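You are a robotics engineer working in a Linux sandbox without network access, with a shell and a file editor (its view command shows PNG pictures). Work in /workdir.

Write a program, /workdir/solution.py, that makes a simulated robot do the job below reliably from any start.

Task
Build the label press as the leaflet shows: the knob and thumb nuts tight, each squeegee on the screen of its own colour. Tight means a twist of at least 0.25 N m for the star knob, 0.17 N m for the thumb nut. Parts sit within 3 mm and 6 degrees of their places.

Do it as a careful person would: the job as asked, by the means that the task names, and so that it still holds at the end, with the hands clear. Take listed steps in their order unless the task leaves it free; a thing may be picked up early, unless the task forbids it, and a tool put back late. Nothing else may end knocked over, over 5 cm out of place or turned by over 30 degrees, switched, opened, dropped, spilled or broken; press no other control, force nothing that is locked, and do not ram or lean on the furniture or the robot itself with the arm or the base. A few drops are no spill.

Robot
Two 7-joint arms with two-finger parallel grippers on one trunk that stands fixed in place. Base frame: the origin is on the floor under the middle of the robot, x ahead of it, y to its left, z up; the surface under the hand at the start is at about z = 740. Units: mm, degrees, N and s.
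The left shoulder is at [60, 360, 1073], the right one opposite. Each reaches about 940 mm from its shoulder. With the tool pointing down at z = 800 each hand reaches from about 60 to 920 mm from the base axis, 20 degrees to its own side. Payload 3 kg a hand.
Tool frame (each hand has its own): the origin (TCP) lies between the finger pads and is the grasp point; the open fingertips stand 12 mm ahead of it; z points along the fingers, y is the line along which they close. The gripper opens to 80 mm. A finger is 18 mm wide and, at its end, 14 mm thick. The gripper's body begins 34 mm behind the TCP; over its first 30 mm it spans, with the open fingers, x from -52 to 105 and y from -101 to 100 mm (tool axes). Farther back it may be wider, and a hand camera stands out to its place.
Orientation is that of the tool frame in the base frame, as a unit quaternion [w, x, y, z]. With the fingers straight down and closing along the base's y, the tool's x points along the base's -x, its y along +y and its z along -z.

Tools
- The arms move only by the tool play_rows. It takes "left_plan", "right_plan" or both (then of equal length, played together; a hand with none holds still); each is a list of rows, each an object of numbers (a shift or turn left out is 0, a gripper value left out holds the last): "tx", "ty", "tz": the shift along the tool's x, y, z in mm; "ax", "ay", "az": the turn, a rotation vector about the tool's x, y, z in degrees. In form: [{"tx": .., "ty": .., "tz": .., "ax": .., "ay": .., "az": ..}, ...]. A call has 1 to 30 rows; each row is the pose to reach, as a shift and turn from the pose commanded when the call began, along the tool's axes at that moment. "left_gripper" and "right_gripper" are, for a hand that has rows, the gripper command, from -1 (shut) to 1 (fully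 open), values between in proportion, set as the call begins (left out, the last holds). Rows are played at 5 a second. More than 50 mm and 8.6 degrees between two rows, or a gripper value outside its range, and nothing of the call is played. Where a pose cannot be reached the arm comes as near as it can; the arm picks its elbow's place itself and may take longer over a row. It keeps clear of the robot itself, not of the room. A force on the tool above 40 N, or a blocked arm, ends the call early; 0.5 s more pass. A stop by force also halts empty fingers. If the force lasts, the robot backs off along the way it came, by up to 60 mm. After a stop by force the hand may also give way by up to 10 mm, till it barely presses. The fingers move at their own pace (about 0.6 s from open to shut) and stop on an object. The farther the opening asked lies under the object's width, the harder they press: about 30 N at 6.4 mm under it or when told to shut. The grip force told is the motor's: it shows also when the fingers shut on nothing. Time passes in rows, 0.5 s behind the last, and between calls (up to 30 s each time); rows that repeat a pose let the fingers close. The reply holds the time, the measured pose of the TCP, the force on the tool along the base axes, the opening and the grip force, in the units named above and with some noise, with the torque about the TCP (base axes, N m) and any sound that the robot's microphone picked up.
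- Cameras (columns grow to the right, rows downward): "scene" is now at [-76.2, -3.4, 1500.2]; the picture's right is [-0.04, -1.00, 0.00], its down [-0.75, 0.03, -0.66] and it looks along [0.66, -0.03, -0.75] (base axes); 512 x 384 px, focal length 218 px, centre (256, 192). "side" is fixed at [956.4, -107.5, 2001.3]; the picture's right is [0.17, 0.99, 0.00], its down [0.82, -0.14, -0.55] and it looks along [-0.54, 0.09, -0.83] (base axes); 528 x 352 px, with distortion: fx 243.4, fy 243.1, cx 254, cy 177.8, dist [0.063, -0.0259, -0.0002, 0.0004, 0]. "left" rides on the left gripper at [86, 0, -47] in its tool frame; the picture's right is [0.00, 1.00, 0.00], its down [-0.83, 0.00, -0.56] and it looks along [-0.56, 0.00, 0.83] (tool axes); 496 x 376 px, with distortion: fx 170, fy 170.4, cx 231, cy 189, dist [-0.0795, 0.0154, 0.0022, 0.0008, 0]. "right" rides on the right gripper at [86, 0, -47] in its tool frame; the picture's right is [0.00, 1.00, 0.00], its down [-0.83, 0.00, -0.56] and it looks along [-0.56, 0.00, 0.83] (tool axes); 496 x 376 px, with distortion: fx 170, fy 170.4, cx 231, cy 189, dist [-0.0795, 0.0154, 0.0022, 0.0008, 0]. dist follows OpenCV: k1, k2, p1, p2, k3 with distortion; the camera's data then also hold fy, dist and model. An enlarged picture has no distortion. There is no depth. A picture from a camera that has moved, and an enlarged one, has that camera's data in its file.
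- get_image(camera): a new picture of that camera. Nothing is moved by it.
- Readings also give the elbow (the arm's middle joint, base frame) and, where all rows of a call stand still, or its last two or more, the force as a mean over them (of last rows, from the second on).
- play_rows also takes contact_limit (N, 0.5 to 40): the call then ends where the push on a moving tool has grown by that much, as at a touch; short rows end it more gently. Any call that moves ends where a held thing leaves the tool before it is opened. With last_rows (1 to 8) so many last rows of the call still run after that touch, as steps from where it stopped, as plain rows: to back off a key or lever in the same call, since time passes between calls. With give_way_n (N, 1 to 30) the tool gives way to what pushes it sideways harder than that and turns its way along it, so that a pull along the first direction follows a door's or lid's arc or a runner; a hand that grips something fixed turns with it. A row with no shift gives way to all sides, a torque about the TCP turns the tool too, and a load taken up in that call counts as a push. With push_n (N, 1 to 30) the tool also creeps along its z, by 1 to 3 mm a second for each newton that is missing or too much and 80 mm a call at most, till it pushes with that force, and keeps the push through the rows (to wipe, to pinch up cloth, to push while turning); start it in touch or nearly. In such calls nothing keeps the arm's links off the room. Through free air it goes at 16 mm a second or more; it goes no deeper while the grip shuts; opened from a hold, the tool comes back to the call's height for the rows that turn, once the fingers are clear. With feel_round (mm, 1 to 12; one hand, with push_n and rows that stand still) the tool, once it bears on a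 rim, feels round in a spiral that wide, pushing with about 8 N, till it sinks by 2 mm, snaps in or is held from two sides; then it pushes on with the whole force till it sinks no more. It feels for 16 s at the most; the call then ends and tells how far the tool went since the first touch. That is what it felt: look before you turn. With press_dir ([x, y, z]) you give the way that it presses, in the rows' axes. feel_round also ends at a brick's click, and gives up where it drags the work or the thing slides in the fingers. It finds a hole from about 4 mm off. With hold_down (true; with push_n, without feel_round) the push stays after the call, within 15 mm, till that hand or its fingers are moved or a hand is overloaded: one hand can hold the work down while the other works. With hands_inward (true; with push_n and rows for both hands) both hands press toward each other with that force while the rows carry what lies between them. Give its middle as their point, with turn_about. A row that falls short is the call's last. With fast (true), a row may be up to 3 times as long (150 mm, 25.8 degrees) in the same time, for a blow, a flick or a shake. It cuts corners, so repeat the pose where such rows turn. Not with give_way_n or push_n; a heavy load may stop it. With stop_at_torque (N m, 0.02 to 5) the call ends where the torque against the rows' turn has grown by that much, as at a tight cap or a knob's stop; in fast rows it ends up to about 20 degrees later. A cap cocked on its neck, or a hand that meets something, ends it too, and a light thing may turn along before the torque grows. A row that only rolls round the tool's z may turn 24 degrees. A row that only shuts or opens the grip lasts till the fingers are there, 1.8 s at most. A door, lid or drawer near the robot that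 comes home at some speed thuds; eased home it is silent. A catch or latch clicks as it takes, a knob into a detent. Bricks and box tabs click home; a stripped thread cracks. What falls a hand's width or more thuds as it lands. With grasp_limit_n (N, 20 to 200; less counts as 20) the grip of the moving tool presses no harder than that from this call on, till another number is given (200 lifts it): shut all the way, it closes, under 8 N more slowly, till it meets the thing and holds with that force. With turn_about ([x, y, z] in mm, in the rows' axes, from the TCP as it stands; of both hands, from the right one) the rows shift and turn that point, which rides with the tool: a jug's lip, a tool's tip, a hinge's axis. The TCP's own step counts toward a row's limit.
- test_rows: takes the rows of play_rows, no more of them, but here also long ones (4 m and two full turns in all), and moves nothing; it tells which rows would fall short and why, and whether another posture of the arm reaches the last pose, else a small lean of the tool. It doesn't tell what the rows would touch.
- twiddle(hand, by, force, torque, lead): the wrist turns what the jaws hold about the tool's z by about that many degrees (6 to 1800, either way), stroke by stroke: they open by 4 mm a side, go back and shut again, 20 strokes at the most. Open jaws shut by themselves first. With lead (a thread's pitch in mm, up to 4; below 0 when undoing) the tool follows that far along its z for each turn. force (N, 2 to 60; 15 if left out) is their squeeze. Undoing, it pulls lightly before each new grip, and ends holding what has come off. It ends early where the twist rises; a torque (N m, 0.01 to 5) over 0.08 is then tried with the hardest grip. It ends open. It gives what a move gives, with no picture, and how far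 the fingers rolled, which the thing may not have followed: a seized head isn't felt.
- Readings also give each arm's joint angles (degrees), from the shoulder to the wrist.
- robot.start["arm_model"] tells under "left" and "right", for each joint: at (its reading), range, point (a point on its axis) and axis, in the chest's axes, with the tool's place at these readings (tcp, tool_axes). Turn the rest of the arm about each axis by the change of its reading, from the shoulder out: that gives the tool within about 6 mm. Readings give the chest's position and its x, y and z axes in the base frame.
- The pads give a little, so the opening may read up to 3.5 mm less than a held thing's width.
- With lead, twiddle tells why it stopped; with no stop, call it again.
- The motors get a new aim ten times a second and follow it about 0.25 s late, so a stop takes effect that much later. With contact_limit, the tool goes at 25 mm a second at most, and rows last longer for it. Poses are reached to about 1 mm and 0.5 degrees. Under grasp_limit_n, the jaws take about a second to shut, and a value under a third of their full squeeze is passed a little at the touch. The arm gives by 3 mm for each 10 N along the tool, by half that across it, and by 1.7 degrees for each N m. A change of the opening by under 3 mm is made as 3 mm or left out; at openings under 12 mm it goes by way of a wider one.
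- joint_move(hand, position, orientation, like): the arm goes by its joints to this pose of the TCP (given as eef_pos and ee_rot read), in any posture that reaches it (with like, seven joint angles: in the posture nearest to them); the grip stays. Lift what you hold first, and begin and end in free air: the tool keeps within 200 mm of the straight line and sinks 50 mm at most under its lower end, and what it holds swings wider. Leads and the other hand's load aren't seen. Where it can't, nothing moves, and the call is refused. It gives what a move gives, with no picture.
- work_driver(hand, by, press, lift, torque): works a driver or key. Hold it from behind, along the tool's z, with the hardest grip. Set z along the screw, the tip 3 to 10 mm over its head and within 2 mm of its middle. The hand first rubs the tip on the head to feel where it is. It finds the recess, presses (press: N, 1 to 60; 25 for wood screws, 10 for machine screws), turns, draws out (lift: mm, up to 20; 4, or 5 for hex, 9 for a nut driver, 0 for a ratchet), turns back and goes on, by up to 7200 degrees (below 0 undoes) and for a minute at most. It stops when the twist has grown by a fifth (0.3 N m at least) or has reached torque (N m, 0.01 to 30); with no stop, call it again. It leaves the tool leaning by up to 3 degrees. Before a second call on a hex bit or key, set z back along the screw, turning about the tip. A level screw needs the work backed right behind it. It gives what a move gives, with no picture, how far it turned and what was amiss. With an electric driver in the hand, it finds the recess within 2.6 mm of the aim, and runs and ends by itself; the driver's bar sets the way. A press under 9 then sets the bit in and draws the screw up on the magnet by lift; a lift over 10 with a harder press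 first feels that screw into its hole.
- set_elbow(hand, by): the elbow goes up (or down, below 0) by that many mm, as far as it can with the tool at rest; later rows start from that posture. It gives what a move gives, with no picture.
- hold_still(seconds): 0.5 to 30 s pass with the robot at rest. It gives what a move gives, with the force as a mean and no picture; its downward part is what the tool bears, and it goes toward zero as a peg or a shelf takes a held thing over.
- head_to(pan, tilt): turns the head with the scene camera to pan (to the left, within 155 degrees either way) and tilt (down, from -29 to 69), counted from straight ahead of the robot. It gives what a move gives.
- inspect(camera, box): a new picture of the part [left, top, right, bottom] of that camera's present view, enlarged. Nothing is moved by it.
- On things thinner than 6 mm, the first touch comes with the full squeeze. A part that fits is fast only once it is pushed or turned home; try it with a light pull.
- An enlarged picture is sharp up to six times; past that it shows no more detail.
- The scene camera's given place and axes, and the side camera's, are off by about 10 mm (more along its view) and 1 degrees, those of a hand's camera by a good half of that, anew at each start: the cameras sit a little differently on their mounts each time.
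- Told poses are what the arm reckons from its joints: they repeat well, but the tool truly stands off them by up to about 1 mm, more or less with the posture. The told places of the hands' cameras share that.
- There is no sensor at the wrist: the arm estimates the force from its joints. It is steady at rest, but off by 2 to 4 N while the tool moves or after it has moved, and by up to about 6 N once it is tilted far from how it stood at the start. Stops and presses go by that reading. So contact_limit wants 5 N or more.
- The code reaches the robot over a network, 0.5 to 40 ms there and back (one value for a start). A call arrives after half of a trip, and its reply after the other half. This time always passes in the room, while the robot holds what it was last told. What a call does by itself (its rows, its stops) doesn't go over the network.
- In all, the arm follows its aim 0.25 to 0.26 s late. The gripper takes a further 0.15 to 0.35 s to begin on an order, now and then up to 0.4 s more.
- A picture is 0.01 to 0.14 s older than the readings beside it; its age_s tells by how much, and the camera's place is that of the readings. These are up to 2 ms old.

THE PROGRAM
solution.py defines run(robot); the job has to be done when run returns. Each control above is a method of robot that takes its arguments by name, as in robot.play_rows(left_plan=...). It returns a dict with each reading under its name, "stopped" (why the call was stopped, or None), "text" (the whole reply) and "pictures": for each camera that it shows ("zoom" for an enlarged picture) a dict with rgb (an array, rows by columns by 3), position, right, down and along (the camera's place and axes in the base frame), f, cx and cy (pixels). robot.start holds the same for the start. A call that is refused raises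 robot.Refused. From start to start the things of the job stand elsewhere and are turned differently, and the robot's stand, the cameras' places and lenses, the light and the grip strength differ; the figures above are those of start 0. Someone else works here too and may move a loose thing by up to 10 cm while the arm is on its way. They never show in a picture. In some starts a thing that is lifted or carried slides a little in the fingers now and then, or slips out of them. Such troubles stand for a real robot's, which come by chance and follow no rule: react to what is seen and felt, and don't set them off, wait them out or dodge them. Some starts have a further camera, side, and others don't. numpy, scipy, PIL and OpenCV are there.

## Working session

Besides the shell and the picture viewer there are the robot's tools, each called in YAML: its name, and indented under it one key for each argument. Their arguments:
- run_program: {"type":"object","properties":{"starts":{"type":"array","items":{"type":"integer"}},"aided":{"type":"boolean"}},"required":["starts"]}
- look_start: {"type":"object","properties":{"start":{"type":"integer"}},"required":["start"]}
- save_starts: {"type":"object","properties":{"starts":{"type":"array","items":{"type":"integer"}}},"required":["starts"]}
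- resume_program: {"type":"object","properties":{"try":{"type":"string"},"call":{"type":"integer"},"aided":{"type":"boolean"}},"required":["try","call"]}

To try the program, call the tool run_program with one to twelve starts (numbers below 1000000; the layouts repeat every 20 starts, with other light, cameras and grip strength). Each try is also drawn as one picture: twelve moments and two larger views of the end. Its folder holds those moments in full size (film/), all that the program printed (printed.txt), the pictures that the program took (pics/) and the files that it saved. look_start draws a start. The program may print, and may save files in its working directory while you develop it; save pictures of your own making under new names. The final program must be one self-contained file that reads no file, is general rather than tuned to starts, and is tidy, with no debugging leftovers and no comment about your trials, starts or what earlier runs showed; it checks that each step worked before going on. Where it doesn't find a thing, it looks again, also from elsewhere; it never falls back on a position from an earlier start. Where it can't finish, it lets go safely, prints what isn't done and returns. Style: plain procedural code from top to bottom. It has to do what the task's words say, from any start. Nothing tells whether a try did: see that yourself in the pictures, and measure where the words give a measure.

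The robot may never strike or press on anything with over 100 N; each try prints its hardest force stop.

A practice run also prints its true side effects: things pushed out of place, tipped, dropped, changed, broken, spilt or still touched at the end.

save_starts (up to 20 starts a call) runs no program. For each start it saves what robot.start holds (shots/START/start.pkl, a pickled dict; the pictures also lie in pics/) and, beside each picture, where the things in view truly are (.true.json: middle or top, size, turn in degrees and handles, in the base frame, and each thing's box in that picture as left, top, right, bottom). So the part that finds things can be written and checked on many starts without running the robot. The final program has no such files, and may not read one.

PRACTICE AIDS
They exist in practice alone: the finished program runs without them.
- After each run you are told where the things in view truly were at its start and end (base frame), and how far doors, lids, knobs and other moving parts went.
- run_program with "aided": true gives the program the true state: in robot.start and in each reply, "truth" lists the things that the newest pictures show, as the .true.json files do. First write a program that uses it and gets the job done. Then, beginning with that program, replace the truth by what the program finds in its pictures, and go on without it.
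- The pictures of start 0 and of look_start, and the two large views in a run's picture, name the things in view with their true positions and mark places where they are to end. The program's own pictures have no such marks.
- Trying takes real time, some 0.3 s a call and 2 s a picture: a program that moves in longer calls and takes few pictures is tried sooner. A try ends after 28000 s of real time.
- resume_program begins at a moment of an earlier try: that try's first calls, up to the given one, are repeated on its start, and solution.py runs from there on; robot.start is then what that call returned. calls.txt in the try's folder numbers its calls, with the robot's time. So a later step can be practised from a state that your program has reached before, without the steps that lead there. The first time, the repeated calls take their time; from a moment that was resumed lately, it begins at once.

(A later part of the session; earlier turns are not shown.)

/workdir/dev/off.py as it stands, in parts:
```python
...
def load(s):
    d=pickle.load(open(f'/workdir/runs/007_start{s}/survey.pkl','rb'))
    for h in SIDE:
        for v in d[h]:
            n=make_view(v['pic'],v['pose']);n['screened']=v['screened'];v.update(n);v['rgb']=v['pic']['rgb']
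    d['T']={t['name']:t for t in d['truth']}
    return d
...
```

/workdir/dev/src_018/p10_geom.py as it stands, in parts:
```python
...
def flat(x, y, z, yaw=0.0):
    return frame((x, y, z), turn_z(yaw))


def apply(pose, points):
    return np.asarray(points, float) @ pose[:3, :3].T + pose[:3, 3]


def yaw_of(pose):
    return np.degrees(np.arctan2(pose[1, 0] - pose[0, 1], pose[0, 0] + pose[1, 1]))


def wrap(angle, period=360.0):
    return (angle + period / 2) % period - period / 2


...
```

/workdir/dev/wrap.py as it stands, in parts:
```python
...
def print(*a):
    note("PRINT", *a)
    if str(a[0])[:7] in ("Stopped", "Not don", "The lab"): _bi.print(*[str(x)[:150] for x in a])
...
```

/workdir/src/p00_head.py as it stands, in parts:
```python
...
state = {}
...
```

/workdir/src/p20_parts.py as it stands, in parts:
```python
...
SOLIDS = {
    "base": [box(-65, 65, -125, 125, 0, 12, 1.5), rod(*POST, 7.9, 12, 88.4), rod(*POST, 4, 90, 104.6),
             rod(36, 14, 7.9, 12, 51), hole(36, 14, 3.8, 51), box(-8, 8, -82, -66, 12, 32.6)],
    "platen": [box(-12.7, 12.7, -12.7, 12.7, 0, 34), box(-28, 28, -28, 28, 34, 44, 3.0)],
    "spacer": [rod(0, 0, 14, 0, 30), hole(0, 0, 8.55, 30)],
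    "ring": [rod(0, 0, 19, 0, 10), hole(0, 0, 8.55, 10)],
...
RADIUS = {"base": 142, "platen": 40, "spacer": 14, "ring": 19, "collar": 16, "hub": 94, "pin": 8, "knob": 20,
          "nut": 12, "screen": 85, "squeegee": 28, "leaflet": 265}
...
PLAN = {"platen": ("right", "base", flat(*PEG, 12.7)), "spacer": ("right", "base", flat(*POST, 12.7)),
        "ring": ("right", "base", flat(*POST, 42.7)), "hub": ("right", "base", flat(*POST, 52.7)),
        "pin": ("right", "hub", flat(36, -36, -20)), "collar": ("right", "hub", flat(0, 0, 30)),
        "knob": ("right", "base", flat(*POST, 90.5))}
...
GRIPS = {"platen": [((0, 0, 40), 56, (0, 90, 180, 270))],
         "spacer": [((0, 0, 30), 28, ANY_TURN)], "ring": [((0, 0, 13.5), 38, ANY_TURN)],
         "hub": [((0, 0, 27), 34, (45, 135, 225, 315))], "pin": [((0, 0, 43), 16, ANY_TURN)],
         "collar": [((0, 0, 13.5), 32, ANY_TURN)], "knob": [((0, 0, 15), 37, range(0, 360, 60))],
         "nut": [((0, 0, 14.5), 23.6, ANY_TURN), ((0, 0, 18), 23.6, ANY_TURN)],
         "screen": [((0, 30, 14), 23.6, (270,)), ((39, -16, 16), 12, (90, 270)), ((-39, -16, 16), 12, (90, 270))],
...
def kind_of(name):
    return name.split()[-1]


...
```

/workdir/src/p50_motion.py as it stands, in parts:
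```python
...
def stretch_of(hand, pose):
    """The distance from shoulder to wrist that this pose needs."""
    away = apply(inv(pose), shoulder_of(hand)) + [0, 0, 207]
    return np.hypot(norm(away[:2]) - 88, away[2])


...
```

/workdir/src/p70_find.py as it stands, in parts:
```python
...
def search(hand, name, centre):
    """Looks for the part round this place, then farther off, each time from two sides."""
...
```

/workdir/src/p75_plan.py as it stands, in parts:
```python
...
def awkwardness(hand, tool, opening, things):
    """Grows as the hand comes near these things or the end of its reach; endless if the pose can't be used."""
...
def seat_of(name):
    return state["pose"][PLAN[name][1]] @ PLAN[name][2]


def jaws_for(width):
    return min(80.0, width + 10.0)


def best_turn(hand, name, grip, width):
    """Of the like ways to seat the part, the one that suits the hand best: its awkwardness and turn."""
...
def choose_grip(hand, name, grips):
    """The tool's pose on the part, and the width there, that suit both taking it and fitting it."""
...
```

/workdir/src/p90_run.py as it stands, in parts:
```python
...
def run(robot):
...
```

```bash
cd /workdir; cat src/p80_handle.py src/p90_run.py; cat dev/mk.sh dev/wrap.py dev/offset.py
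```

```text
# ---------------------------------------------------------------- measuring, taking and fitting

def outline_of(name, pose, border=6.0):
    """Points round the posed part that a picture of it should take in."""
    points = edges_of(SOLIDS[kind_of(name)], np.array([1.0, 1.0, 1e4]), 12.0)[0]
    points = np.vstack([points, points * (1, 1, 0)])
    return apply(pose, points + border * unit(points - points.mean(0)))


def look_down(hand, target, yaw, points):
    """A picture from above the target, with the hand turned to this yaw or as near to it as it can."""
    for turn, slant in itertools.product((0, 30, -30, 70, -70), (6, 15, 25, 35, 45)):
        pose = viewpoint(hand, target, (TRAVEL_Z + 47 - target[2]) / np.cos(np.radians(slant)), yaw + turn, slant)
        pose[2, 3] = TRAVEL_Z
        if free_to_turn(hand, pose):
            break
    travel(hand, pose)
    return photograph(hand, points)


def measure(views, name, reach=3.0):
    """Measures the part where it is thought to be, and tells if it is there."""
    spread = (reach, reach, 0.3 if len(views) == 1 else 1.0, 0.05, 0.05, reach)
    pose, support = refine(views, shown_solids(name), state["pose"][name], spread, others_than(name), reach=reach)
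    if support > 0.45:
        set_pose(name, pose)
    return support > 0.45


def look_at_jaws(hand, points):
    """A picture in which the held part counts as a thing to measure, not as a thing in the way."""
    view = photograph(hand, points)
    return dict(view, screened=view["screened"][:1])


def height_over_seat(hand, name):
    """Looks how far above its seat the part is. Gives its pose too, or an endless height if it isn't there."""
    seat, knob = seat_of(name), name == "knob"
    view = look_at_jaws(hand, outline_of(name, seat, 12))
    trials = [refine([view], SOLIDS[kind_of(name)], seat @ flat(0, 0, z, yaw), (0.6, 0.6, 2, 2, 2, 6 if knob else 2),
                     others_than(name)) for z in (0, 3.5, 7, 10.5) for yaw in ((0, 20, 40) if knob else (0,))]
    pose, support = max(trials, key=lambda trial: trial[1])
    return pose[2, 3] - seat[2, 3] if support > 0.55 else np.inf, pose


def reach_for(hand, name, grip):
    """Takes the open jaws down round the part, checking from two sides where it is. Tells if that worked."""
    pose = state["pose"][name]
    above = look_down(hand, apply(pose, grip[:3, 3] * (1, 1, 0.5)), heading_of(pose @ grip), outline_of(name, pose, 12))
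    if not measure([above], name):
        return False
    hover = (HEIGHT[kind_of(name)] - grip[2, 3] + 22) * UP
    travel(hand, shifted(state["pose"][name] @ grip, hover))
    close = photograph(hand, outline_of(name, state["pose"][name]))
    if not (measure([close], name, 2.0) and measure([above, close], name, 1.5)):
        return False
    move_exactly(hand, shifted(state["pose"][name] @ grip, hover))
    return lower(hand, (state["pose"][name] @ grip)[2, 3], 3.0)


def shut_on(hand, name, width):
    """Shuts the jaws and notes where the part lies in them. Tells if they hold it as meant."""
    if abs(set_jaws(hand, 0) - width + 1) > 4:
        return False
    view = photograph(hand, outline_of(name, state["pose"][name]))
    pose, support = refine([view], shown_solids(name), state["pose"][name], (0.3, 2, 0.3, 0.1, 0.1, 3),
                           others_than(name), view["tool"])
    state["in hand"] = inv(view["tool"]) @ pose
    return support > 0.4


def grip_part(hand, name, grips):
    for _ in range(4):
        grip, state["width"] = choose_grip(hand, name, grips)
        set_jaws(hand, jaws_for(state["width"]))
        if reach_for(hand, name, grip) and shut_on(hand, name, state["width"]):
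            return
        let_go(hand)
        search(hand, name, state["pose"][name][:3, 3])
    raise Trouble(f"the {name} could not be gripped")


def holding(hand):
    return bool(state["held"]) and reading(hand, "gripper_width") > state["width"] - 5


def lift(hand, name):
    state.update(held=name, taken_at=tool_of(hand))
    del state["pose"][name]
    move(hand, shifted(tool_of(hand), 30 * UP), 8.0)
    rise(hand)


def let_go(hand):
    set_jaws(hand, jaws_for(state["width"]))
    state["held"] = None
    move(hand, shifted(tool_of(hand), 25 * UP), 6.0)
    rise(hand)


def line_up(hand, name):
    """Brings the held part just over its seat. Returns the tool's level with the part seated."""
    kind, carrier = kind_of(name), PLAN[name][1]
    turn = best_turn(hand, name, inv(state["in hand"]), state["width"])[1]

    def seated():
        return seat_of(name) @ turn @ inv(state["in hand"])

    entry = apply(seat_of(name), (0, 46 * (kind == "screen"), 0.7 * ENTRY[kind]))
    above = look_down(hand, entry, heading_of(seated()), ring_round(entry, 70))
    if not (measure([above], carrier) or measure([above], carrier, 8.0)):
        search(hand, "base", state["pose"]["base"][:3, 3])
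        raise Trouble(f"the {carrier} was not where it had been")
    hover = (ENTRY[kind] + 14) * UP
    travel(hand, shifted(seated(), hover))
    measure([above, photograph(hand, ring_round(entry, 50))], carrier, 1.5)
    move_exactly(hand, shifted(seated(), hover))
    return seated()[2, 3]


def is_engaged(hand, name, level):
    """Whether the part has gone on far enough; it may have sunk in the fingers, so a high stop gets a look."""
    if not holding(hand):
        raise Trouble(f"the {name} slipped")
    limit = ENGAGED[kind_of(name)]
    return tool_of(hand)[2, 3] - level < limit or height_over_seat(hand, name)[0] < limit


def feel_for_seat(hand):
    act("play_rows", **{hand + "_plan": [{"tz": 0.0}] * 2}, push_n=8, feel_round=3,
        press_dir=(-tool_of(hand)[2, :3]).tolist())
    settle()


def insert(hand, name):
    level = line_up(hand, name)
    lower(hand, level + SLIDE.get(name, -1.5), 1.5)
    if not is_engaged(hand, name, level):
        feel_for_seat(hand)
        if not is_engaged(hand, name, level):
            raise Trouble(f"the {name} did not go on")
    state["held"], state["pose"][name] = None, seat_of(name)


def screw(hand, name, by, force, torque):
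    """Turns the knob or nut onward with the wrist. Tells if the twist reached the torque."""
    stopped = act("twiddle", hand=hand, by=by, force=force, torque=torque, lead=THREAD[kind_of(name)][0])["stopped"]
    if stopped and "torque" not in stopped:
        raise Trouble(f"turning the {name}, {stopped}")
    return bool(stopped)


def tighten(hand, name):
    """Screws the part down till the twist is reached, then gives it a harder turn with the deepest grip."""
    pitch, torque, depth = THREAD[kind_of(name)]

    def centre_jaws(spare):
        move_exactly(hand, pointing_down(apply(seat_of(name), (0, 0, depth + spare)), heading_of(tool_of(hand))))

    tight = screw(hand, name, 360, 15, torque)
    for _ in range(7):
        if not tight:
            centre_jaws(2 * pitch)
            tight = screw(hand, name, 720, 15, torque)
    if not tight:
        raise Trouble(f"the {name} does not get tight")
    for _ in range(2):
        centre_jaws(0.3)
        if screw(hand, name, 90, 60, 1.4 * torque):
            break


def is_on_thread(name):
    offset = (inv(seat_of(name)) @ state["pose"][name])[:3, 3]
    return kind_of(name) in THREAD and norm(offset[:2]) < 2.5 and offset[2] < ENGAGED[kind_of(name)]


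def put_on(hand, name):
    kind = kind_of(name)
    if state["held"]:
        insert(hand, name)
    elif is_on_thread(name):
        grip_part(hand, name, GRIPS[kind][-1:])
    else:
        grip_part(hand, name, GRIPS[kind])
        lift(hand, name)
        insert(hand, name)
    if kind in THREAD:
        tighten(hand, name)


def check_seated(hand, name, spot):
    """Tells if the part, last known at this spot, is on its seat. If it isn't, finds out where it is."""
    seat, yaw = seat_of(name), heading_of(tool_of(hand))
    for turn in (0, 60, -60) if norm((spot - seat[:3, 3])[:2]) < 90 else ():
        if turn:
            look_down(hand, seat[:3, 3], yaw + turn, ring_round(seat[:3, 3], 50))
        height, pose = height_over_seat(hand, name)
        if height < np.inf:
            state["pose"][name] = seat if height < 2.3 else flat(*pose[:3, 3], yaw_of(pose))
            return height < 2.3
    search(hand, name, spot)
    return False


def fit(name):
    hand = PLAN[name][0]
    for _ in range(8):
        may_be_done = True
        try:
            put_on(hand, name)
        except Trouble as trouble:
            print(f"{name}: {trouble}")
            act("hold_still", seconds=2.0)
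            if holding(hand):
                continue
            may_be_done = kind_of(name) not in THREAD
        spot = state["pose"].get(name, tool_of(hand))[:3, 3]
        let_go(hand)
        if check_seated(hand, name, spot) and may_be_done:
            state["fitted"].append(name)
            return
    raise Trouble(f"the {name} could not be fitted")


# ---------------------------------------------------------------- the job

def find_parts(hand):
    views = calibrate(hand)
    names = [name for name in PLAN if PLAN[name][0] == hand]
    for name in sorted(names, key=lambda name: -RADIUS[kind_of(name)]):
        if not locate(views, name, tray_middle(hand), 220, rests_of(name)[:1]):
            search(hand, name, tray_middle(hand))
    park(hand)
    return views


def slide_base(grip, goal):
    """Pulls the base's peg or post to this place; the hand turns as the trailing base will."""
    grip_part("right", "base", [grip])
    tool, pivot = tool_of("right"), apply(state["pose"]["base"], (0, -6600 / grip[0][1], 0))
    handle = apply(state["pose"]["base"], grip[0])
    before, after = (np.arctan2(*(end - pivot)[1::-1]) for end in (handle, goal))
    try:
        move("right", frame(tool[:3, 3] + (goal - handle) * (1, 1, 0), turn_z(np.degrees(after - before)) @ tool[:3, :3]), 5.0)
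    except Trouble as trouble:
        print("base:", trouble)
    let_go("right")


def draw_base_near():
    """Slides the base to where both hands reach all round the press, clear of the boards."""
    search("right", "base", np.array([620.0, 0.0]))
    yaw = yaw_of(state["pose"]["base"])
    goal = flat(585, -15, TABLE_Z, np.clip(-90, yaw - 20, yaw + 20)) @ flat(0, -POST[1], 0)
    for _ in range(6):
        astray = [grip for grip in BASE_GRIPS if norm((apply(goal, grip[0]) - apply(state["pose"]["base"], grip[0]))[:2]) > 11]
        if not astray:
            break
        slide_base(astray[0], apply(goal, astray[0][0]))
        search("right", "base", goal[:3, 3])


def prepare():
    park("left")
    locate_leaflet(find_parts("right") + find_parts("left"))
    draw_base_near()


def build():
    for name, (hand, _, _) in PLAN.items():
        other = "left" if hand == "right" else "right"
        if tool_of(other)[2, 3] < 1000:
            park(other)
        fit(name)


def clear_hands():
    """Puts a part that is still held back where it was taken, and parks both hands."""
    if state["held"]:
        hand = PLAN[state["held"]][0]
        travel(hand, shifted(state["taken_at"], 45 * UP))
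        lower(hand, state["taken_at"][2, 3] - 1, 2.0)
        let_go(hand)
    for hand in SIDE:
        park(hand)


def run(robot):
    state.update(robot=robot, readings=robot.start, settled=True, mount={}, wide={}, wood={}, pose={},
                 fitted=["base"], held=None, width=70.0)
    state["start tool"] = {hand: tool_of(hand) for hand in SIDE}
    for steps in ((prepare, build), (clear_hands,)):
        try:
            for step in steps:
                step()
        except Trouble as trouble:
            print("Stopped:", trouble)
    missing = [name for name in PLAN if name not in state["fitted"]]
    print("Not done: " + ", ".join(missing) if missing else "The label press is built.")
#!/bin/bash
# usage: mk.sh [stop_at] [resume_state] [extra file]
cd /workdir
cat src/p*.py dev/wrap.py > solution.py
echo "STOP_AT = '$1'" >> solution.py
echo "RESUME = '$2'" >> solution.py
[ -n "$3" ] && cat $3 >> solution.py
python3 -m py_compile solution.py && echo built


# ======================= development wrapper =======================
import pickle as _pk, time as _tm, traceback as _tb, os as _os, builtins as _bi
np.set_printoptions(suppress=True, linewidth=200, precision=2)
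_log = open("log.txt", "w", buffering=1)
_D = {"calls": 0, "pics": 0, "truth": {}}
def _fmt(a):
    if isinstance(a, np.ndarray) and a.shape == (4, 4):
        return "<" + " ".join(f"{v:.2f}" for v in a[:3, 3]) + " | " + " ".join(f"{v:.2f}" for v in Rotation.from_matrix(a[:3, :3]).as_rotvec(degrees=True)) + ">"
    if isinstance(a, (float, np.floating)): return f"{a:.2f}"
    if isinstance(a, (list, tuple)) and len(a) and isinstance(a[0], float): return str(np.round(a, 2))
    return str(a)
def note(*a):
    _bi.print(f"[{_D['calls']}|{state['readings'].get('clock', 0):.0f}]", *map(_fmt, a), file=_log)
def print(*a):
    note("PRINT", *a)
    if str(a[0])[:7] in ("Stopped", "Not don", "The lab"): _bi.print(*[str(x)[:150] for x in a])
def _tail(r): return [l for l in r["text"].split("head pan")[-1].splitlines()[1:] if l.strip()]
_act = act
def act(name, **k):
    try:
        r = _act(name, **k)
    except Exception as e:
        note("REFUSED", name, e); raise
    _D["calls"] += 1
    h = k.get("hand") or ("left" if "left_plan" in k else "right")
    if name == "twiddle":
        seat = seat_of(_D["part"])[:3, 3] if _D.get("part") in PLAN else 0
        note("twiddle", k["by"], k.get("force"), k.get("torque"), _tail(r), tool_of(h)[:3, 3] - seat, round(heading_of(tool_of(h))), reading(h, "gripper_width"), reading(h, "torque")[2])
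    elif "push_n" in k: note("FEEL", _tail(r), r["stopped"], tool_of(h), reading(h, "wrist_force"))
    elif name == "joint_move": note("  swing", h)
    elif r.get("stopped"): note("  stopped", name, r["stopped"][:90], tool_of(h)[:3, 3])
    snd = [l for l in r["text"].splitlines() if "heard" in l.lower() or "sound" in l.lower()]
    if snd: note("  SOUND", snd)
    if r.get("truth"): _D["truth"] = r["truth"]
    if "zoom" in r.get("pictures", {}): _D["rgb"] = r["pictures"]["zoom"]["rgb"]
    return r
_photograph = photograph
_os.makedirs("v", exist_ok=True)
def photograph(hand, points):
    v = _photograph(hand, points)
    _D["pics"] += 1; v["id"] = _D["pics"]; v["rgb"] = _D["rgb"]; v["truth"] = _D["truth"]
    n = state.get("held") or _D.get("part") or "base"
    if n and _D["truth"]:
        c = [t for t in _D["truth"] if all(w in t["name"] for w in (["nut"] if "nut" in n else n.split()))]
        if c:
            t = min(c, key=lambda t: norm(np.array(t["centre"]) - v["tool"][:3, 3]))
            note("   true", v["id"], t["name"], t["centre"], t["yaw"], "tilt", t["tilt"], "in tool", apply(inv(v["tool"]), t["centre"]), "held" if state.get("held") else "")
    _pk.dump(dict({k: x for k, x in v.items() if k not in ("image", "rgb")}, png=cv2.imencode(".png", v["rgb"])[1], part=_D.get("part"), state={k: x for k, x in state.items() if k not in ("robot", "readings", "wide")}), open(f"v/{v['id']}.pkl", "wb"))
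    return v
_refine = refine
_fits = open("fits.pkl", "wb")
def _record(views, solids, pose, spread, others, axes, reach, p, s):
    kind = next((k for k, x in SOLIDS.items() if x[-1] is solids[-1]), "?")
    ax = pose if axes is None else axes
    note("   fit", kind, [v["id"] for v in views], f"sup {s:.2f}", "d", inv(ax) @ p @ inv(pose) @ ax, "at", p[:3, 3], round(yaw_of(p), 1), "tilt", round(np.degrees(np.arccos(min(1, p[2, 2])))))
    _pk.dump(dict(kind=kind, ids=[v["id"] for v in views], start=pose, pose=p, support=s, spread=spread, axes=axes, reach=reach, solids=solids, others=others, screened=[v["screened"] for v in views], poses=[v["pose"] for v in views]), _fits); _fits.flush()
def refine(views, solids, pose, spread, others=(), axes=None, reach=2.0):
    p, s = _refine(views, solids, pose, spread, others, axes, reach)
    a = (views, solids, pose, spread, others, axes, reach, p, s)
    if "many" in _D: _D["many"].append(a)
    else: _record(*a)
    return p, s
def _quiet(f):
    def g(*a):
        _D["many"] = []
        try: r = f(*a)
        finally: M = _D.pop("many")
        for m in sorted(M, key=lambda m: m[-1])[-(1 if f.__name__[0] == "h" else 2):]: _record(*m)
        if f.__name__[0] == "h": note("height", a[1], r[0], "sup", max(m[-1] for m in M), inv(seat_of(a[1])) @ r[1])
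        else: note("locate", a[1], r, state["pose"].get(a[1]))
        return r
    return g
height_over_seat = _quiet(height_over_seat); locate = _quiet(locate)
_is_engaged = is_engaged
def is_engaged(hand, name, level):
    note("engaged?", name, tool_of(hand)[2, 3] - level, reading(hand, "wrist_force"))
    return _is_engaged(hand, name, level)
_slide_base = slide_base
def slide_base(grip, goal):
    note("SLIDE", grip[0], (goal - apply(state["pose"]["base"], grip[0]))[:2]); _slide_base(grip, goal)
def _save(tag):
    note("== state", tag)
    _pk.dump({k: x for k, x in state.items() if k not in ("robot", "readings")}, open(f"state_{_D['calls']}.pkl", "wb"))
_fit = fit
def fit(name):
    if name in state["fitted"]: return
    _save(name)
    if name == STOP_AT: raise Trouble("dev stop")
    _D["part"] = name
    return _fit(name)
_prepare = prepare
def prepare():
    if RESUME:
        state.update(_pk.load(open(RESUME, "rb"))); _D["calls"] = int(RESUME.split("_")[-1][:-4]); state["settled"] = False
    else:
        _prepare()
_run = run
def run(robot):
    t = _tm.process_time()
    _D["seed"] = int(abs(sum(robot.start["left_eef_pos"]) * 10))
    try:
        _run(robot)
    except Exception:
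        note(_tb.format_exc()); _bi.print(_tb.format_exc()[-600:])
    note("end; cpu", _tm.process_time() - t, "pics", _D["pics"])
_line_up = line_up
_seen = set()
def line_up(hand, name):
    level = _line_up(hand, name)
    if _D["seed"] % 2 and name not in _seen:
        _seen.add(name)
        rng = np.random.default_rng(_D["seed"] + len(_seen)); a = rng.uniform(0, 6.28)
        d, yaw = rng.uniform(1.5, 2.5) * np.array([np.cos(a), np.sin(a), 0]), 0
        if "screen" in name and rng.random() < 0.6: d, yaw = 0 * d, rng.choice([-2.5, 2.5])
        T = tool_of(hand); note("OFFSET", name, d, yaw)
        move_exactly(hand, frame(T[:3, 3] + d, turn_z(yaw) @ T[:3, :3]))
    return level
_tighten = tighten
def tighten(hand, name):
    _tighten(hand, name)
    if name in ("knob", "red nut") and _D["seed"] % 3 == 0:
        note("UNDO TEST"); act("twiddle", hand=hand, by=-40, force=60, torque=0.33 if name == "knob" else 0.23, lead=-0.01)
        _tighten(hand, name)
```

```bash
cd /workdir; for d in runs/019_start*; do echo $d; grep -E "SLIDE|PRINT base|locate base" $d/log.txt | cut -c1-150 | head -9; done 2>&1 | cut -c1-170 | head -90
```

```text
runs/019_start20
[46|104] locate base True <659.31 -6.61 740.06 | 0.00 -0.00 -71.24>
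[46|104] SLIDE [  0. -74.  28.] [-128.24   15.41]
[76|153] locate base True <533.39 -13.56 740.09 | 0.00 0.00 -82.34>
runs/019_start22
[46|105] locate base True <656.31 -9.10 739.93 | -0.00 0.00 -98.77>
[46|105] SLIDE [  0. -74.  28.] [-122.17  -17.19]
[72|151] locate base True <533.19 -16.21 740.04 | -0.00 0.00 -91.91>
runs/019_start24
[45|102] locate base True <633.00 -28.61 740.19 | -0.00 -0.00 -109.20>
[45|102] SLIDE [  0. -74.  28.] [-102.12  -10.72]
[70|146] locate base True <540.36 -24.36 740.34 | -0.00 0.00 -100.08>
[70|146] SLIDE [ 0. 50. 78.] [-4.59 18.1 ]
[95|183] locate base True <539.82 -14.80 740.25 | 0.00 0.00 -98.26>
[95|183] SLIDE [  0. -74.  28.] [ -5.59 -10.83]
[120|223] locate base True <536.60 -19.07 740.27 | -0.00 0.00 -95.79>
runs/019_start25
[46|105] locate base True <586.32 -15.05 739.97 | -0.00 0.00 -69.25>
[46|105] SLIDE [  0. -74.  28.] [-56.11  24.65]
[71|150] locate base True <538.48 -12.69 740.00 | 0.00 0.00 -79.64>
[71|150] SLIDE [ 0. 50. 78.] [ -2.66 -11.3 ]
[96|187] locate base True <537.26 -18.15 739.97 | 0.00 0.00 -80.87>
[96|187] SLIDE [  0. -74.  28.] [-3.19 13.28]
[112|214] PRINT base: the right hand was stopped in row 3 (right hand): the force on the tool passed its limit at 40 N (the readings are from after th
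[121|227] locate base True <536.75 -17.45 739.98 | 0.00 0.00 -81.25>
[121|227] SLIDE [  0. -74.  28.] [-2.6  12.09]
runs/019_start27
[46|107] locate base True <661.95 4.16 739.85 | -0.00 0.00 -73.86>
[46|107] SLIDE [  0. -74.  28.] [-129.86    1.41]
[72|154] locate base True <535.61 -11.69 739.95 | -0.00 0.00 -80.96>
[72|154] SLIDE [ 0. 50. 78.] [  0.01 -11.16]
[97|191] locate base True <535.22 -16.38 740.00 | -0.00 0.00 -82.03>
[97|191] SLIDE [  0. -74.  28.] [-0.93 11.64]
[122|232] locate base True <534.87 -13.20 739.84 | -0.00 0.00 -83.62>
runs/019_start28
[45|106] locate base True <657.55 -35.52 740.18 | 0.00 0.00 -114.84>
[45|106] SLIDE [  0. -74.  28.] [-128.95   -0.1 ]
[71|150] locate base True <531.90 -17.75 740.20 | 0.00 0.00 -104.46>
[71|150] SLIDE [ 0. 50. 78.] [ 4.69 15.24]
[96|188] locate base True <537.35 -10.40 740.20 | 0.00 0.00 -101.63>
[750|1342] locate base False <537.14 -10.20 740.20 | 0.03 0.02 -101.17>
[756|1356] locate base False <537.14 -10.20 740.20 | 0.03 0.02 -101.17>
[762|1371] locate base False <537.14 -10.20 740.20 | 0.03 0.02 -101.17>
[768|1385] locate base False <537.14 -10.20 740.20 | 0.03 0.02 -101.17>
runs/019_start30
[46|107] locate base True <582.89 9.24 740.14 | 0.00 0.00 -84.34>
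[46|107] SLIDE [  0. -74.  28.] [-48.25 -16.94]
[71|150] locate base True <537.86 -3.92 740.20 | 0.00 0.00 -81.74>
[71|150] SLIDE [ 0. 50. 78.] [ -2.34 -18.27]
[98|190] locate base True <536.53 -15.97 740.23 | -0.00 0.00 -84.81>
runs/019_start32
[45|103] locate base True <652.75 -12.38 740.35 | 0.00 -0.00 -91.35>
[45|103] SLIDE [  0. -74.  28.] [-117.77   -4.37]
[62|135] PRINT base: the right hand was stopped in row 3 (right hand): the force on the tool passed its limit at 40 N (the readings are from after the
[71|147] locate base True <542.18 -17.57 740.55 | 0.00 -0.00 -90.54>
runs/019_start33
[46|104] locate base True <642.76 1.91 739.85 | 0.00 0.00 -59.88>
[46|104] SLIDE [  0. -74.  28.] [-115.82   -1.56]
[72|152] locate base True <534.18 -20.87 740.03 | 0.00 0.00 -72.10>
runs/019_start34
[45|104] locate base True <612.44 17.65 739.87 | 0.00 0.00 -58.42>
[45|104] SLIDE [  0. -74.  28.] [-85.88 -18.79]
[70|149] locate base True <535.23 -13.00 739.92 | 0.00 0.00 -65.12>
[70|149] SLIDE [ 0. 50. 78.] [  4.41 -23.04]
[95|186] locate base True <537.94 -27.28 740.02 | 0.00 -0.00 -68.87>
[95|186] SLIDE [  0. -74.  28.] [-5.4  14.06]
[120|226] locate base True <535.89 -22.34 739.95 | 0.00 -0.00 -71.58>
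[769|1448] locate base False <535.26 -21.67 739.35 | 0.06 0.00 -71.54>
[775|1463] locate base False <535.26 -21.67 739.35 | 0.06 0.00 -71.54>
runs/019_start36
[45|104] locate base True <652.57 -44.79 739.97 | -0.00 -0.00 -67.19>
[45|104] SLIDE [  0. -74.  28.] [-123.2   52.4]
[61|135] PRINT base: the right hand was stopped in row 20 (right hand): the held thing left the tool; the commanded pose is now the measured one
[70|148] locate base True <579.72 -41.06 739.93 | -0.00 -0.00 -76.41>
[70|148] SLIDE [  0. -74.  28.] [-46.65  37.38]
[95|190] locate base True <538.21 -29.56 739.97 | 0.00 -0.00 -84.34>
[95|190] SLIDE [  0. -74.  28.] [-3.42 15.78]
[124|235] locate base True <536.23 -25.44 740.00 | -0.00 0.00 -86.56>
runs/019_start37
[46|105] locate base True <592.87 23.73 739.88 | 0.00 0.00 -91.67>
[46|105] SLIDE [  0. -74.  28.] [-57.9  -40.89]
[71|148] locate base True <536.01 2.19 739.96 | 0.00 0.00 -81.67>
[71|148] SLIDE [ 0. 50. 78.] [ -0.49 -24.43]
[96|186] locate base True <535.39 -14.14 740.04 | -0.00 -0.00 -86.09>
```

```bash
cd /workdir; ls shots | head -30 | tr '\n' ' '; python3 - <<'E'
import json,glob
import numpy as np
for s in range(20):
    T={}
    for f in glob.glob(f'shots/{s}/pics/*.true.json')+glob.glob(f'shots/{s}/*.true.json'):
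        d=json.load(open(f))
        L=d if isinstance(d,list) else d.get('things',d)
        for t in L: T[t['name']+str(np.round(t.get('centre',t.get('middle',[0])),0))]=t
    if s==0: print([t['name'] for t in T.values()]); print(list(T.values())[0])
E
```

```text
0 1 10 11 12 13 14 15 16 17 18 19 2 3 4 5 6 7 8 9 ['press base', 'label platen', 'spacer tube', 'brass ring', 'white collar', 'cross hub', 'lock pin', 'black label screen', 'black label squeegee', 'red label screen', 'red label squeegee', 'yellow label screen', 'yellow label squeegee', 'blue label screen', 'blue label squeegee', 'star knob']
{'name': 'press base', 'centre': [660.0, -7.0, 793.0], 'size': [130.0, 250.0, 106.0], 'yaw': -72.0, 'tilt': 0, 'foot_top_z': [740.0, 846.0], 'box': [66, 117, 172, 223]}
```

```bash
cd /workdir; cat dev/h2.py | head -40; cat dev/multi.py; grep -h "height .* screen" runs/019_start*/log.txt | awk '{print $3,$5,$7}' | sort -k3 -n | head -20 | tr '\n' ';'; echo; grep -h finger_force runs/019_start20/*.txt | head -2; grep -H "height .* screen" runs/019_start*/log.txt | sort -k7 -n | head -6 | cut -c1-150
```

```text
_n=__name__;__name__='x';exec(open('/workdir/dev/show.py').read());__name__=_n
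import re,collections
def cases(run):
    L=open(run+'/log.txt').read().splitlines();out=[]
    for a,l in zip(L,L[1:]):
        m=re.search(r'\] check (.*?) <',l)
        if m: out.append((m[1],int(re.search(r'\[(\d+)\] sup',a)[1])))
    return out
def pose_on_seat(views,name):
    kind=kind_of(name)
    yaws=(0,20,40) if kind=='knob' else (0,)
    T=[refine(views,SOLIDS[kind],seat_of(name)@flat(0,0,z,y),(0.6,0.6,2,2,2,6 if kind=='knob' else 2),others_than(name),reach=2.0) for z in (0,3.5,7,10.5,14) for y in yaws]
    return max(T,key=lambda t:t[1]),max(t[1] for t in T[:len(yaws)])
R=collections.defaultdict(list)
for run in sorted(glob.glob('/workdir/runs/018_*')):
    for name,i in cases(run):
        v=view_of(run,i);state.update(v['state'])
        (p,s),s0=pose_on_seat([v],name);d=inv(seat_of(name))@p
        R[kind_of(name)].append((run.split('start')[1]+':'+str(i),s,s0,*d[:3,3],np.degrees(np.arccos(min(1,d[2,2])))))
pickle.dump(R,open('h2.pkl','wb'))
for k,r in R.items():
    a=np.array([x[1:] for x in r]);print(k,len(r),'min',a.min(0).round(2),'med',np.median(a,0).round(2),'max',a.max(0).round(2))
# usage: multi.py scale cols run:id[r] ...
_n=__name__;__name__='x';exec(open('/workdir/dev/show.py').read());__name__=_n
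k=float(sys.argv[1]);cols=int(sys.argv[2]);ims=[]
for a in sys.argv[3:]:
    r,a=a.split(':');run=rundir(r);F=fits_of(run);i=int(a.rstrip('r'));v=view_of(run,i)
    im=cv2.resize(v['rgb'],None,fx=k,fy=k,interpolation=cv2.INTER_AREA if k<1 else cv2.INTER_CUBIC)
    last={f['kind']:f for f in F if i in f['ids']}
    for f,c in zip(last.values() if a[-1]!='r' else [],[(255,0,255),(0,255,0),(0,255,255),(255,255,0)]*5):
        j=f['ids'].index(i);w=dict(v,screened=f['screened'][j],pose=f['poses'][j])
        draw(w,f['solids'],f['pose'],max(0.7,7/scale_of(w,f['pose'][:3,3])),f['others'],k,im,c)
    cv2.putText(im,r.split('start')[-1]+':'+str(i),(5,20),0,0.6,(255,255,0),2);ims.append(im)
sheet(ims,cols)
red inf 0.36;blue inf 0.40;black inf 0.41;red inf 0.41;blue inf 0.42;yellow inf 0.45;black inf 0.46;yellow inf 0.48;black inf 0.52;blue inf 0.52;black -0.15 0.55;blue inf 0.55;blue inf 0.55;blue inf 0.55;red -0.75 0.56;yellow -1.42 0.56;yellow -1.72 0.56;black 11.46 0.57;blue -0.89 0.57;blue 1.09 0.57;
runs/019_start30/log.txt:[407|786] height red screen inf sup 0.36 <-0.32 0.18 7.79 | -0.78 -1.96 0.79>
runs/019_start28/log.txt:[550|982] height blue screen inf sup 0.40 <0.22 0.17 10.34 | -0.72 -0.50 1.51>
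runs/019_start28/log.txt:[419|778] height red screen inf sup 0.41 <-0.36 -0.05 11.28 | 0.74 -1.53 -1.01>
runs/019_start32/log.txt:[496|892] height black screen inf sup 0.41 <-0.18 -0.16 8.35 | 1.04 -0.01 -0.54>
runs/019_start34/log.txt:[557|1042] height blue screen inf sup 0.42 <0.08 -0.19 6.29 | -0.79 -0.10 -0.32>
runs/019_start33/log.txt:[424|814] height yellow screen inf sup 0.45 <-0.31 -0.29 7.10 | 1.20 -0.41 0.27>
```

```bash
cd /workdir; grep -h "height .* screen" runs/019_start*/log.txt | awk '{print $7}' | sort -n | tr '\n' ' '; echo; sed -n '/^\[400|/,/^\[42[0-9]|/p' runs/019_start30/log.txt | cut -c1-190 | head -30
```

```text
0.36 0.40 0.41 0.41 0.42 0.45 0.46 0.48 0.52 0.52 0.55 0.55 0.55 0.55 0.56 0.56 0.56 0.57 0.57 0.57 0.60 0.61 0.63 0.64 0.65 0.65 0.65 0.66 0.67 0.68 0.69 0.69 0.69 0.69 0.70 0.71 0.72 0.73 0.74 0.74 0.75 0.75 0.75 0.75 0.76 0.76 0.77 0.77 0.78 0.78 0.78 0.78 0.78 0.79 0.80 0.81 0.81 0.82 0.82 0.83 0.83 0.83 0.83 0.83 0.84 0.84 
[400|778]    true 73 red label screen [ 594. -105.  849.] 4.00 tilt 0 in tool [-29.07  -0.17   1.03] held
[400|778]    fit hub [72, 73] sup 0.84 d <-0.04 -0.01 0.12 | 0.01 -0.01 -0.02> at [586.29 -11.1  793.23] -86.00 tilt 0
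[402|781] OFFSET red screen [1.45 1.16 0.  ] 0
[405|786]   stopped play_rows stopped in row 13 (left hand): the force on the tool changed by as much as was asked; the  [593.9 -76.3 836.1]
[406|786] engaged? red screen 20.10 [-0.3 -2.4  1.5]
[407|786]    true 74 red label screen [ 594. -105.  835.] 4.00 tilt 0 in tool [-28.82  -0.61   0.5 ] held
[407|786]    fit screen [74] sup 0.36 d <-0.32 0.18 0.79 | -0.78 -1.96 0.79> at [ 592.74 -106.7   809.06] 4.80 tilt 2
[407|786] height red screen inf sup 0.36 <-0.32 0.18 7.79 | -0.78 -1.96 0.79>
[408|791] FEEL ['stopped in row 2 (left hand): it sank and bears again, or is held from two sides; the commanded pose is now the measured one'] stopped in row 2 (left hand): it sank and bear
[409|792] engaged? red screen -0.40 [-0.8 -2.9  1.9]
[414|797]    true 75 red label screen [ 593. -107.  814.] 4.00 tilt 0 in tool [-28.52  -1.19  96.59] 
[414|797]    fit screen [75] sup 0.78 d <0.58 -0.79 -3.95 | -0.59 -0.40 -0.07> at [ 593.7  -107.61  800.83] 4.00 tilt 1
[414|797] height red screen -0.45 sup 0.78 <0.58 -0.79 -0.45 | -0.59 -0.40 -0.07>
[414|797] == state yellow screen
[418|804]    true 76 yellow label screen [516. 410. 762.] -87.00 tilt 0 in tool [ 35.7   -0.57 148.34] 
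[418|804]    fit screen [76] sup 0.86 d <-0.19 -0.04 -0.02 | 0.00 0.00 -0.07> at [517.17 410.42 748.58] -86.60 tilt 0
[422|808]    true 77 yellow label screen [516. 410. 762.] -87.00 tilt 0 in tool [-31.77   0.49  35.84] 
```

```bash
cd /workdir; for d in runs/019_start*; do grep -B1 "height .* screen -\?[0-2]\.[0-9]* sup 0.5" $d/log.txt | grep -o "screen \[[0-9]*\] sup ...." | sed "s|^|$d |"; done; cd dev; python3 - <<'E'
import subprocess,re,glob
a=[]
for d in sorted(glob.glob('../runs/019_start*')):
    L=open(d+'/log.txt').read().splitlines()
    for p,l in zip(L,L[1:]):
        if re.search(r'height \w+ screen -?[0-2]\.\d+ sup 0\.5',l): a.append(d.split('/')[-1]+':'+re.search(r'\[(\d+)\] sup',p)[1])
print(a); subprocess.run(['python3','multi.py','0.8','3']+a[:6])
E
```

```text
runs/019_start20 screen [90] sup 0.57
runs/019_start28 screen [83] sup 0.56
runs/019_start28 screen [90] sup 0.55
runs/019_start32 screen [83] sup 0.56
runs/019_start32 screen [96] sup 0.57
runs/019_start33 screen [70] sup 0.56
['019_start20:90', '019_start28:83', '019_start28:90', '019_start32:83', '019_start32:96', '019_start33:70']
```

View /workdir/dev/m.png

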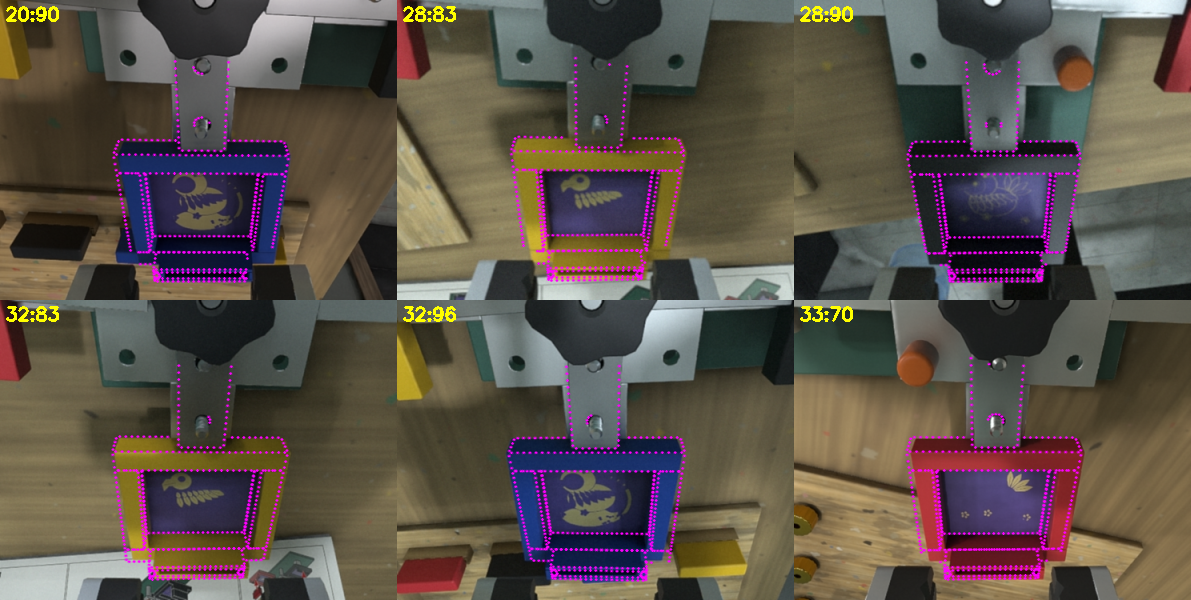

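```bash
cd /workdir; cat > dev/lay.py <<'E'
import json,glob,sys
exec(''.join(open(f).read() for f in sorted(glob.glob('/workdir/src/p*.py'))))
def layout(s):
    T={}
    for f in glob.glob(f'/workdir/shots/{s}/pics/*.true.json')+glob.glob(f'/workdir/shots/{s}/*.true.json'):
        d=json.load(open(f)); L=d if isinstance(d,list) else d.get('things',d)
        for t in L: T[t['name']]=t
    P={}
    for n,t in T.items():
        w=n.split(); name=w[0]+' '+w[-1] if w[-1] in('screen','squeegee') else w[-1]
        if kind_of(name) not in SOLIDS: continue
        P[name]=flat(*t['centre'][:2],{'base':740,'pin':751,'squeegee':750}.get(kind_of(name),749),t['yaw'])
    return P
E
cd dev; python3 - <<'E'
exec(open('lay.py').read())
for s in range(20):
    P=layout(s)
    sq=sorted([(round(p[1,3]),round(p[0,3]),round(wrap(yaw_of(p),180))) for n,p in P.items() if 'squeegee' in n])
    sc=min(apply(p,[(x,y,0) for x in(-45,45) for y in(-72,72)])[:,1].min() for n,p in P.items() if 'screen' in n)
    r=max(p[1,3]+RADIUS[n] for n,p in P.items() if n in('platen','spacer','ring','collar','hub','pin','knob'))
    print(s,len(P),'base',P['base'][:2,3].round(),round(yaw_of(P['base'])),'sq',sq,'scr miny',round(sc),'right maxy',round(r))
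E
```

```text
0 15 base [660.  -7.] -72 sq [(188, 515, 6), (197, 594, 6), (206, 674, 6), (215, 753, 6)] scr miny 236 right maxy -173
1 15 base [674.  -4.] -75 sq [(209, 728, -1), (210, 648, -1), (211, 568, -1), (213, 488, -1)] scr miny 259 right maxy -167
2 15 base [657. -10.] -99 sq [(215, 520, 7), (224, 599, 7), (233, 678, 7), (243, 758, 7)] scr miny 261 right maxy -159
3 15 base [604.   9.] -83 sq [(235, 760, 0), (236, 600, 0), (236, 680, 0), (237, 520, 0)] scr miny 287 right maxy -182
4 15 base [633. -28.] -110 sq [(228, 502, 2), (231, 582, 2), (234, 662, 2), (237, 742, 2)] scr miny 278 right maxy -209
5 15 base [586. -14.] -70 sq [(209, 513, 1), (211, 593, 1), (212, 673, 1), (214, 753, 1)] scr miny 260 right maxy -212
6 15 base [621.  47.] -72 sq [(233, 728, -4), (239, 648, -4), (244, 569, -4), (250, 489, -4)] scr miny 281 right maxy -196
7 15 base [663.   3.] -74 sq [(213, 731, -2), (217, 651, -2), (220, 572, -2), (223, 492, -2)] scr miny 264 right maxy -171
8 15 base [657. -36.] -115 sq [(188, 503, 5), (195, 583, 5), (202, 662, 5), (209, 742, 5)] scr miny 236 right maxy -188
9 15 base [593. -15.] -103 sq [(200, 747, -2), (202, 667, -2), (205, 587, -2), (207, 507, -2)] scr miny 250 right maxy -195
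10 15 base [583.   9.] -84 sq [(194, 492, 3), (199, 572, 3), (204, 652, 3), (209, 732, 3)] scr miny 243 right maxy -197
11 15 base [646.  -4.] -113 sq [(188, 725, -7), (198, 646, -7), (207, 566, -7), (216, 487, -7)] scr miny 235 right maxy -160
12 15 base [652. -12.] -91 sq [(207, 509, 1), (209, 589, 1), (211, 669, 1), (213, 749, 1)] scr miny 258 right maxy -210
13 15 base [643.   2.] -59 sq [(205, 506, 4), (210, 586, 4), (215, 666, 4), (221, 746, 4)] scr miny 253 right maxy -196
14 15 base [612.  17.] -58 sq [(203, 500, 1), (204, 580, 1), (206, 660, 1), (207, 740, 1)] scr miny 254 right maxy -168
15 15 base [602.  25.] -65 sq [(210, 716, -5), (217, 636, -5), (224, 556, -5), (231, 477, -5)] scr miny 258 right maxy -183
16 15 base [652. -45.] -67 sq [(197, 510, 8), (208, 589, 8), (220, 669, 8), (231, 748, 8)] scr miny 242 right maxy -201
17 15 base [593.  23.] -91 sq [(218, 490, 2), (221, 570, 2), (224, 650, 2), (227, 730, 2)] scr miny 268 right maxy -203
18 15 base [600. -22.] -95 sq [(187, 502, 5), (194, 581, 5), (200, 661, 5), (207, 741, 5)] scr miny 235 right maxy -158
19 15 base [645.  44.] -74 sq [(213, 504, 5), (220, 584, 5), (228, 663, 5), (235, 743, 5)] scr miny 261 right maxy -201
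```

```bash
cd /workdir/dev; cat > feas.py <<'E'
exec(open('lay.py').read())
import collections
from multiprocessing import Pool
X,GAP,YAW=map(float,sys.argv[1:4])
def one(s):
    out=[]
    rng=np.random.default_rng(s)
    for k in range(5):
        P=layout(s); state.update(pose=P,fitted=['base'])
        if 'spacer' not in P: P['spacer']=flat(600,-420,749)
        y=min(10,min(p[1,3] for n,p in P.items() if 'squeegee' in n)-GAP)
        yaw=yaw_of(P['base']); g=np.clip(YAW,yaw-20,yaw+20)
        a=rng.uniform(0,6.28); d=11*np.array([np.cos(a),np.sin(a)]) if k>1 else np.array([(9,-6),(0,11)][k])
        dy=(-8,rng.uniform(-8,8))[k>0]
        P['base']=flat(X+d[0],y+d[1],740,g+dy)@flat(0,-50,0)
        for n,(hand,_,_) in PLAN.items():
            if 'nut' in n: P[n]=seat_of(n); continue
            try:
                grip,w=choose_grip(hand,n,GRIPS[kind_of(n)])
                c=awkwardness(hand,P[n]@grip,jaws_for(w),P); c2,t=best_turn(hand,n,grip,w)
                st=stretch_of(hand,seat_of(n)@t@grip)
                if c>.8 or c2>.9 or st>695: out.append(f'{s}/{k} {n} take {c:.2f} fit {c2:.2f} st {st:.0f} w{w}')
            except Trouble as e: out.append(f'{s}/{k} FAIL {n}')
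            P[n]=seat_of(n)
    return out
R=sum(Pool(4).map(one,range(20)),[])
print(len(R),sum('FAIL' in r for r in R)); print('\n'.join([r for r in R if 'FAIL' in r][:10]+[r for r in R if 'squeegee' in r][:22])); print(collections.Counter(r.split(' take')[0].split(' ',1)[1] for r in R))
E
nproc; time python3 feas.py 565 203 -87
```

```text
2
543 0
0/0 yellow squeegee take 0.86 fit 0.72 st 695 w14
0/0 blue squeegee take 0.85 fit 0.35 st 484 w54
0/1 yellow squeegee take 0.86 fit 0.54 st 678 w14
0/1 blue squeegee take 0.84 fit 0.35 st 469 w54
0/2 yellow squeegee take 1.28 fit 0.50 st 671 w54
0/2 blue squeegee take 0.85 fit 0.37 st 445 w14
0/3 yellow squeegee take 1.28 fit 0.46 st 663 w54
0/3 blue squeegee take 0.85 fit 0.36 st 439 w14
0/4 yellow squeegee take 1.28 fit 0.43 st 654 w54
1/0 black squeegee take 0.85 fit 0.35 st 406 w14
1/0 blue squeegee take 0.85 fit 0.35 st 476 w54
1/1 yellow squeegee take 1.26 fit 0.41 st 647 w54
1/1 blue squeegee take 0.85 fit 0.35 st 423 w54
1/2 blue squeegee take 0.85 fit 0.35 st 440 w54
1/3 blue squeegee take 0.85 fit 0.35 st 457 w54
1/4 blue squeegee take 0.85 fit 0.35 st 456 w54
2/0 yellow squeegee take 0.86 fit 0.58 st 682 w14
2/0 blue squeegee take 0.85 fit 0.35 st 475 w54
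2/1 yellow squeegee take 1.23 fit 0.46 st 665 w54
2/2 yellow squeegee take 1.28 fit 0.42 st 651 w54
2/3 yellow squeegee take 1.01 fit 0.49 st 669 w14
2/3 blue squeegee take 0.85 fit 0.35 st 463 w54
Counter({'red screen': 100, 'yellow screen': 100, 'black screen': 100, 'blue screen': 99, 'blue squeegee': 67, 'yellow squeegee': 66, 'black squeegee': 11})
real	1m24.151s
user	2m42.861s
sys	0m0.166s
```

```bash
cd /workdir; cat > solution.py <<'E'
import numpy as np
from scipy.spatial.transform import Rotation as R
def run(robot):
    def show(t, r):
        w,x,y,z = r["right_ee_rot"]; M = R.from_quat([x,y,z,w]).as_matrix()
        print(t, r["clock"], r["right_eef_pos"], np.round(np.degrees(M[:2,2]),2), round(np.degrees(np.arctan2(-M[1,0],-M[0,0])),1), r["right_joint angles"][6], r["right_gripper_width"], r["right_torque"][2], r["stopped"])
    r = robot.play_rows(right_plan=[{"ty": 25.0*k, "tz": 12.0*k} for k in range(1, 13)]); show("go", r)
    try:
        r = robot.play_rows(right_plan=[{"tz": 1.0}] + [{"tz": 1.0, "az": -23.5*k} for k in range(1, 4)]); show("tz+az", r)
    except robot.Refused as e: print(e)
    for i in range(3):
        r = robot.play_rows(right_plan=[{"tz": 0.0}]*3, right_gripper=-0.4); show("shut", r)
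        r = robot.play_rows(right_plan=[{"az": 23.3*k} for k in range(1, 11)], stop_at_torque=0.2); show("fwd", r)
        r = robot.play_rows(right_plan=[{"tz": 0.0}], right_gripper=-0.2); show("open", r)
        r = robot.play_rows(right_plan=[{"az": -23.3*k} for k in range(1, 11)]); show("back", r)
    r = robot.hold_still(seconds=0.5); show("end", r)
E
```

```text
(no output)
```

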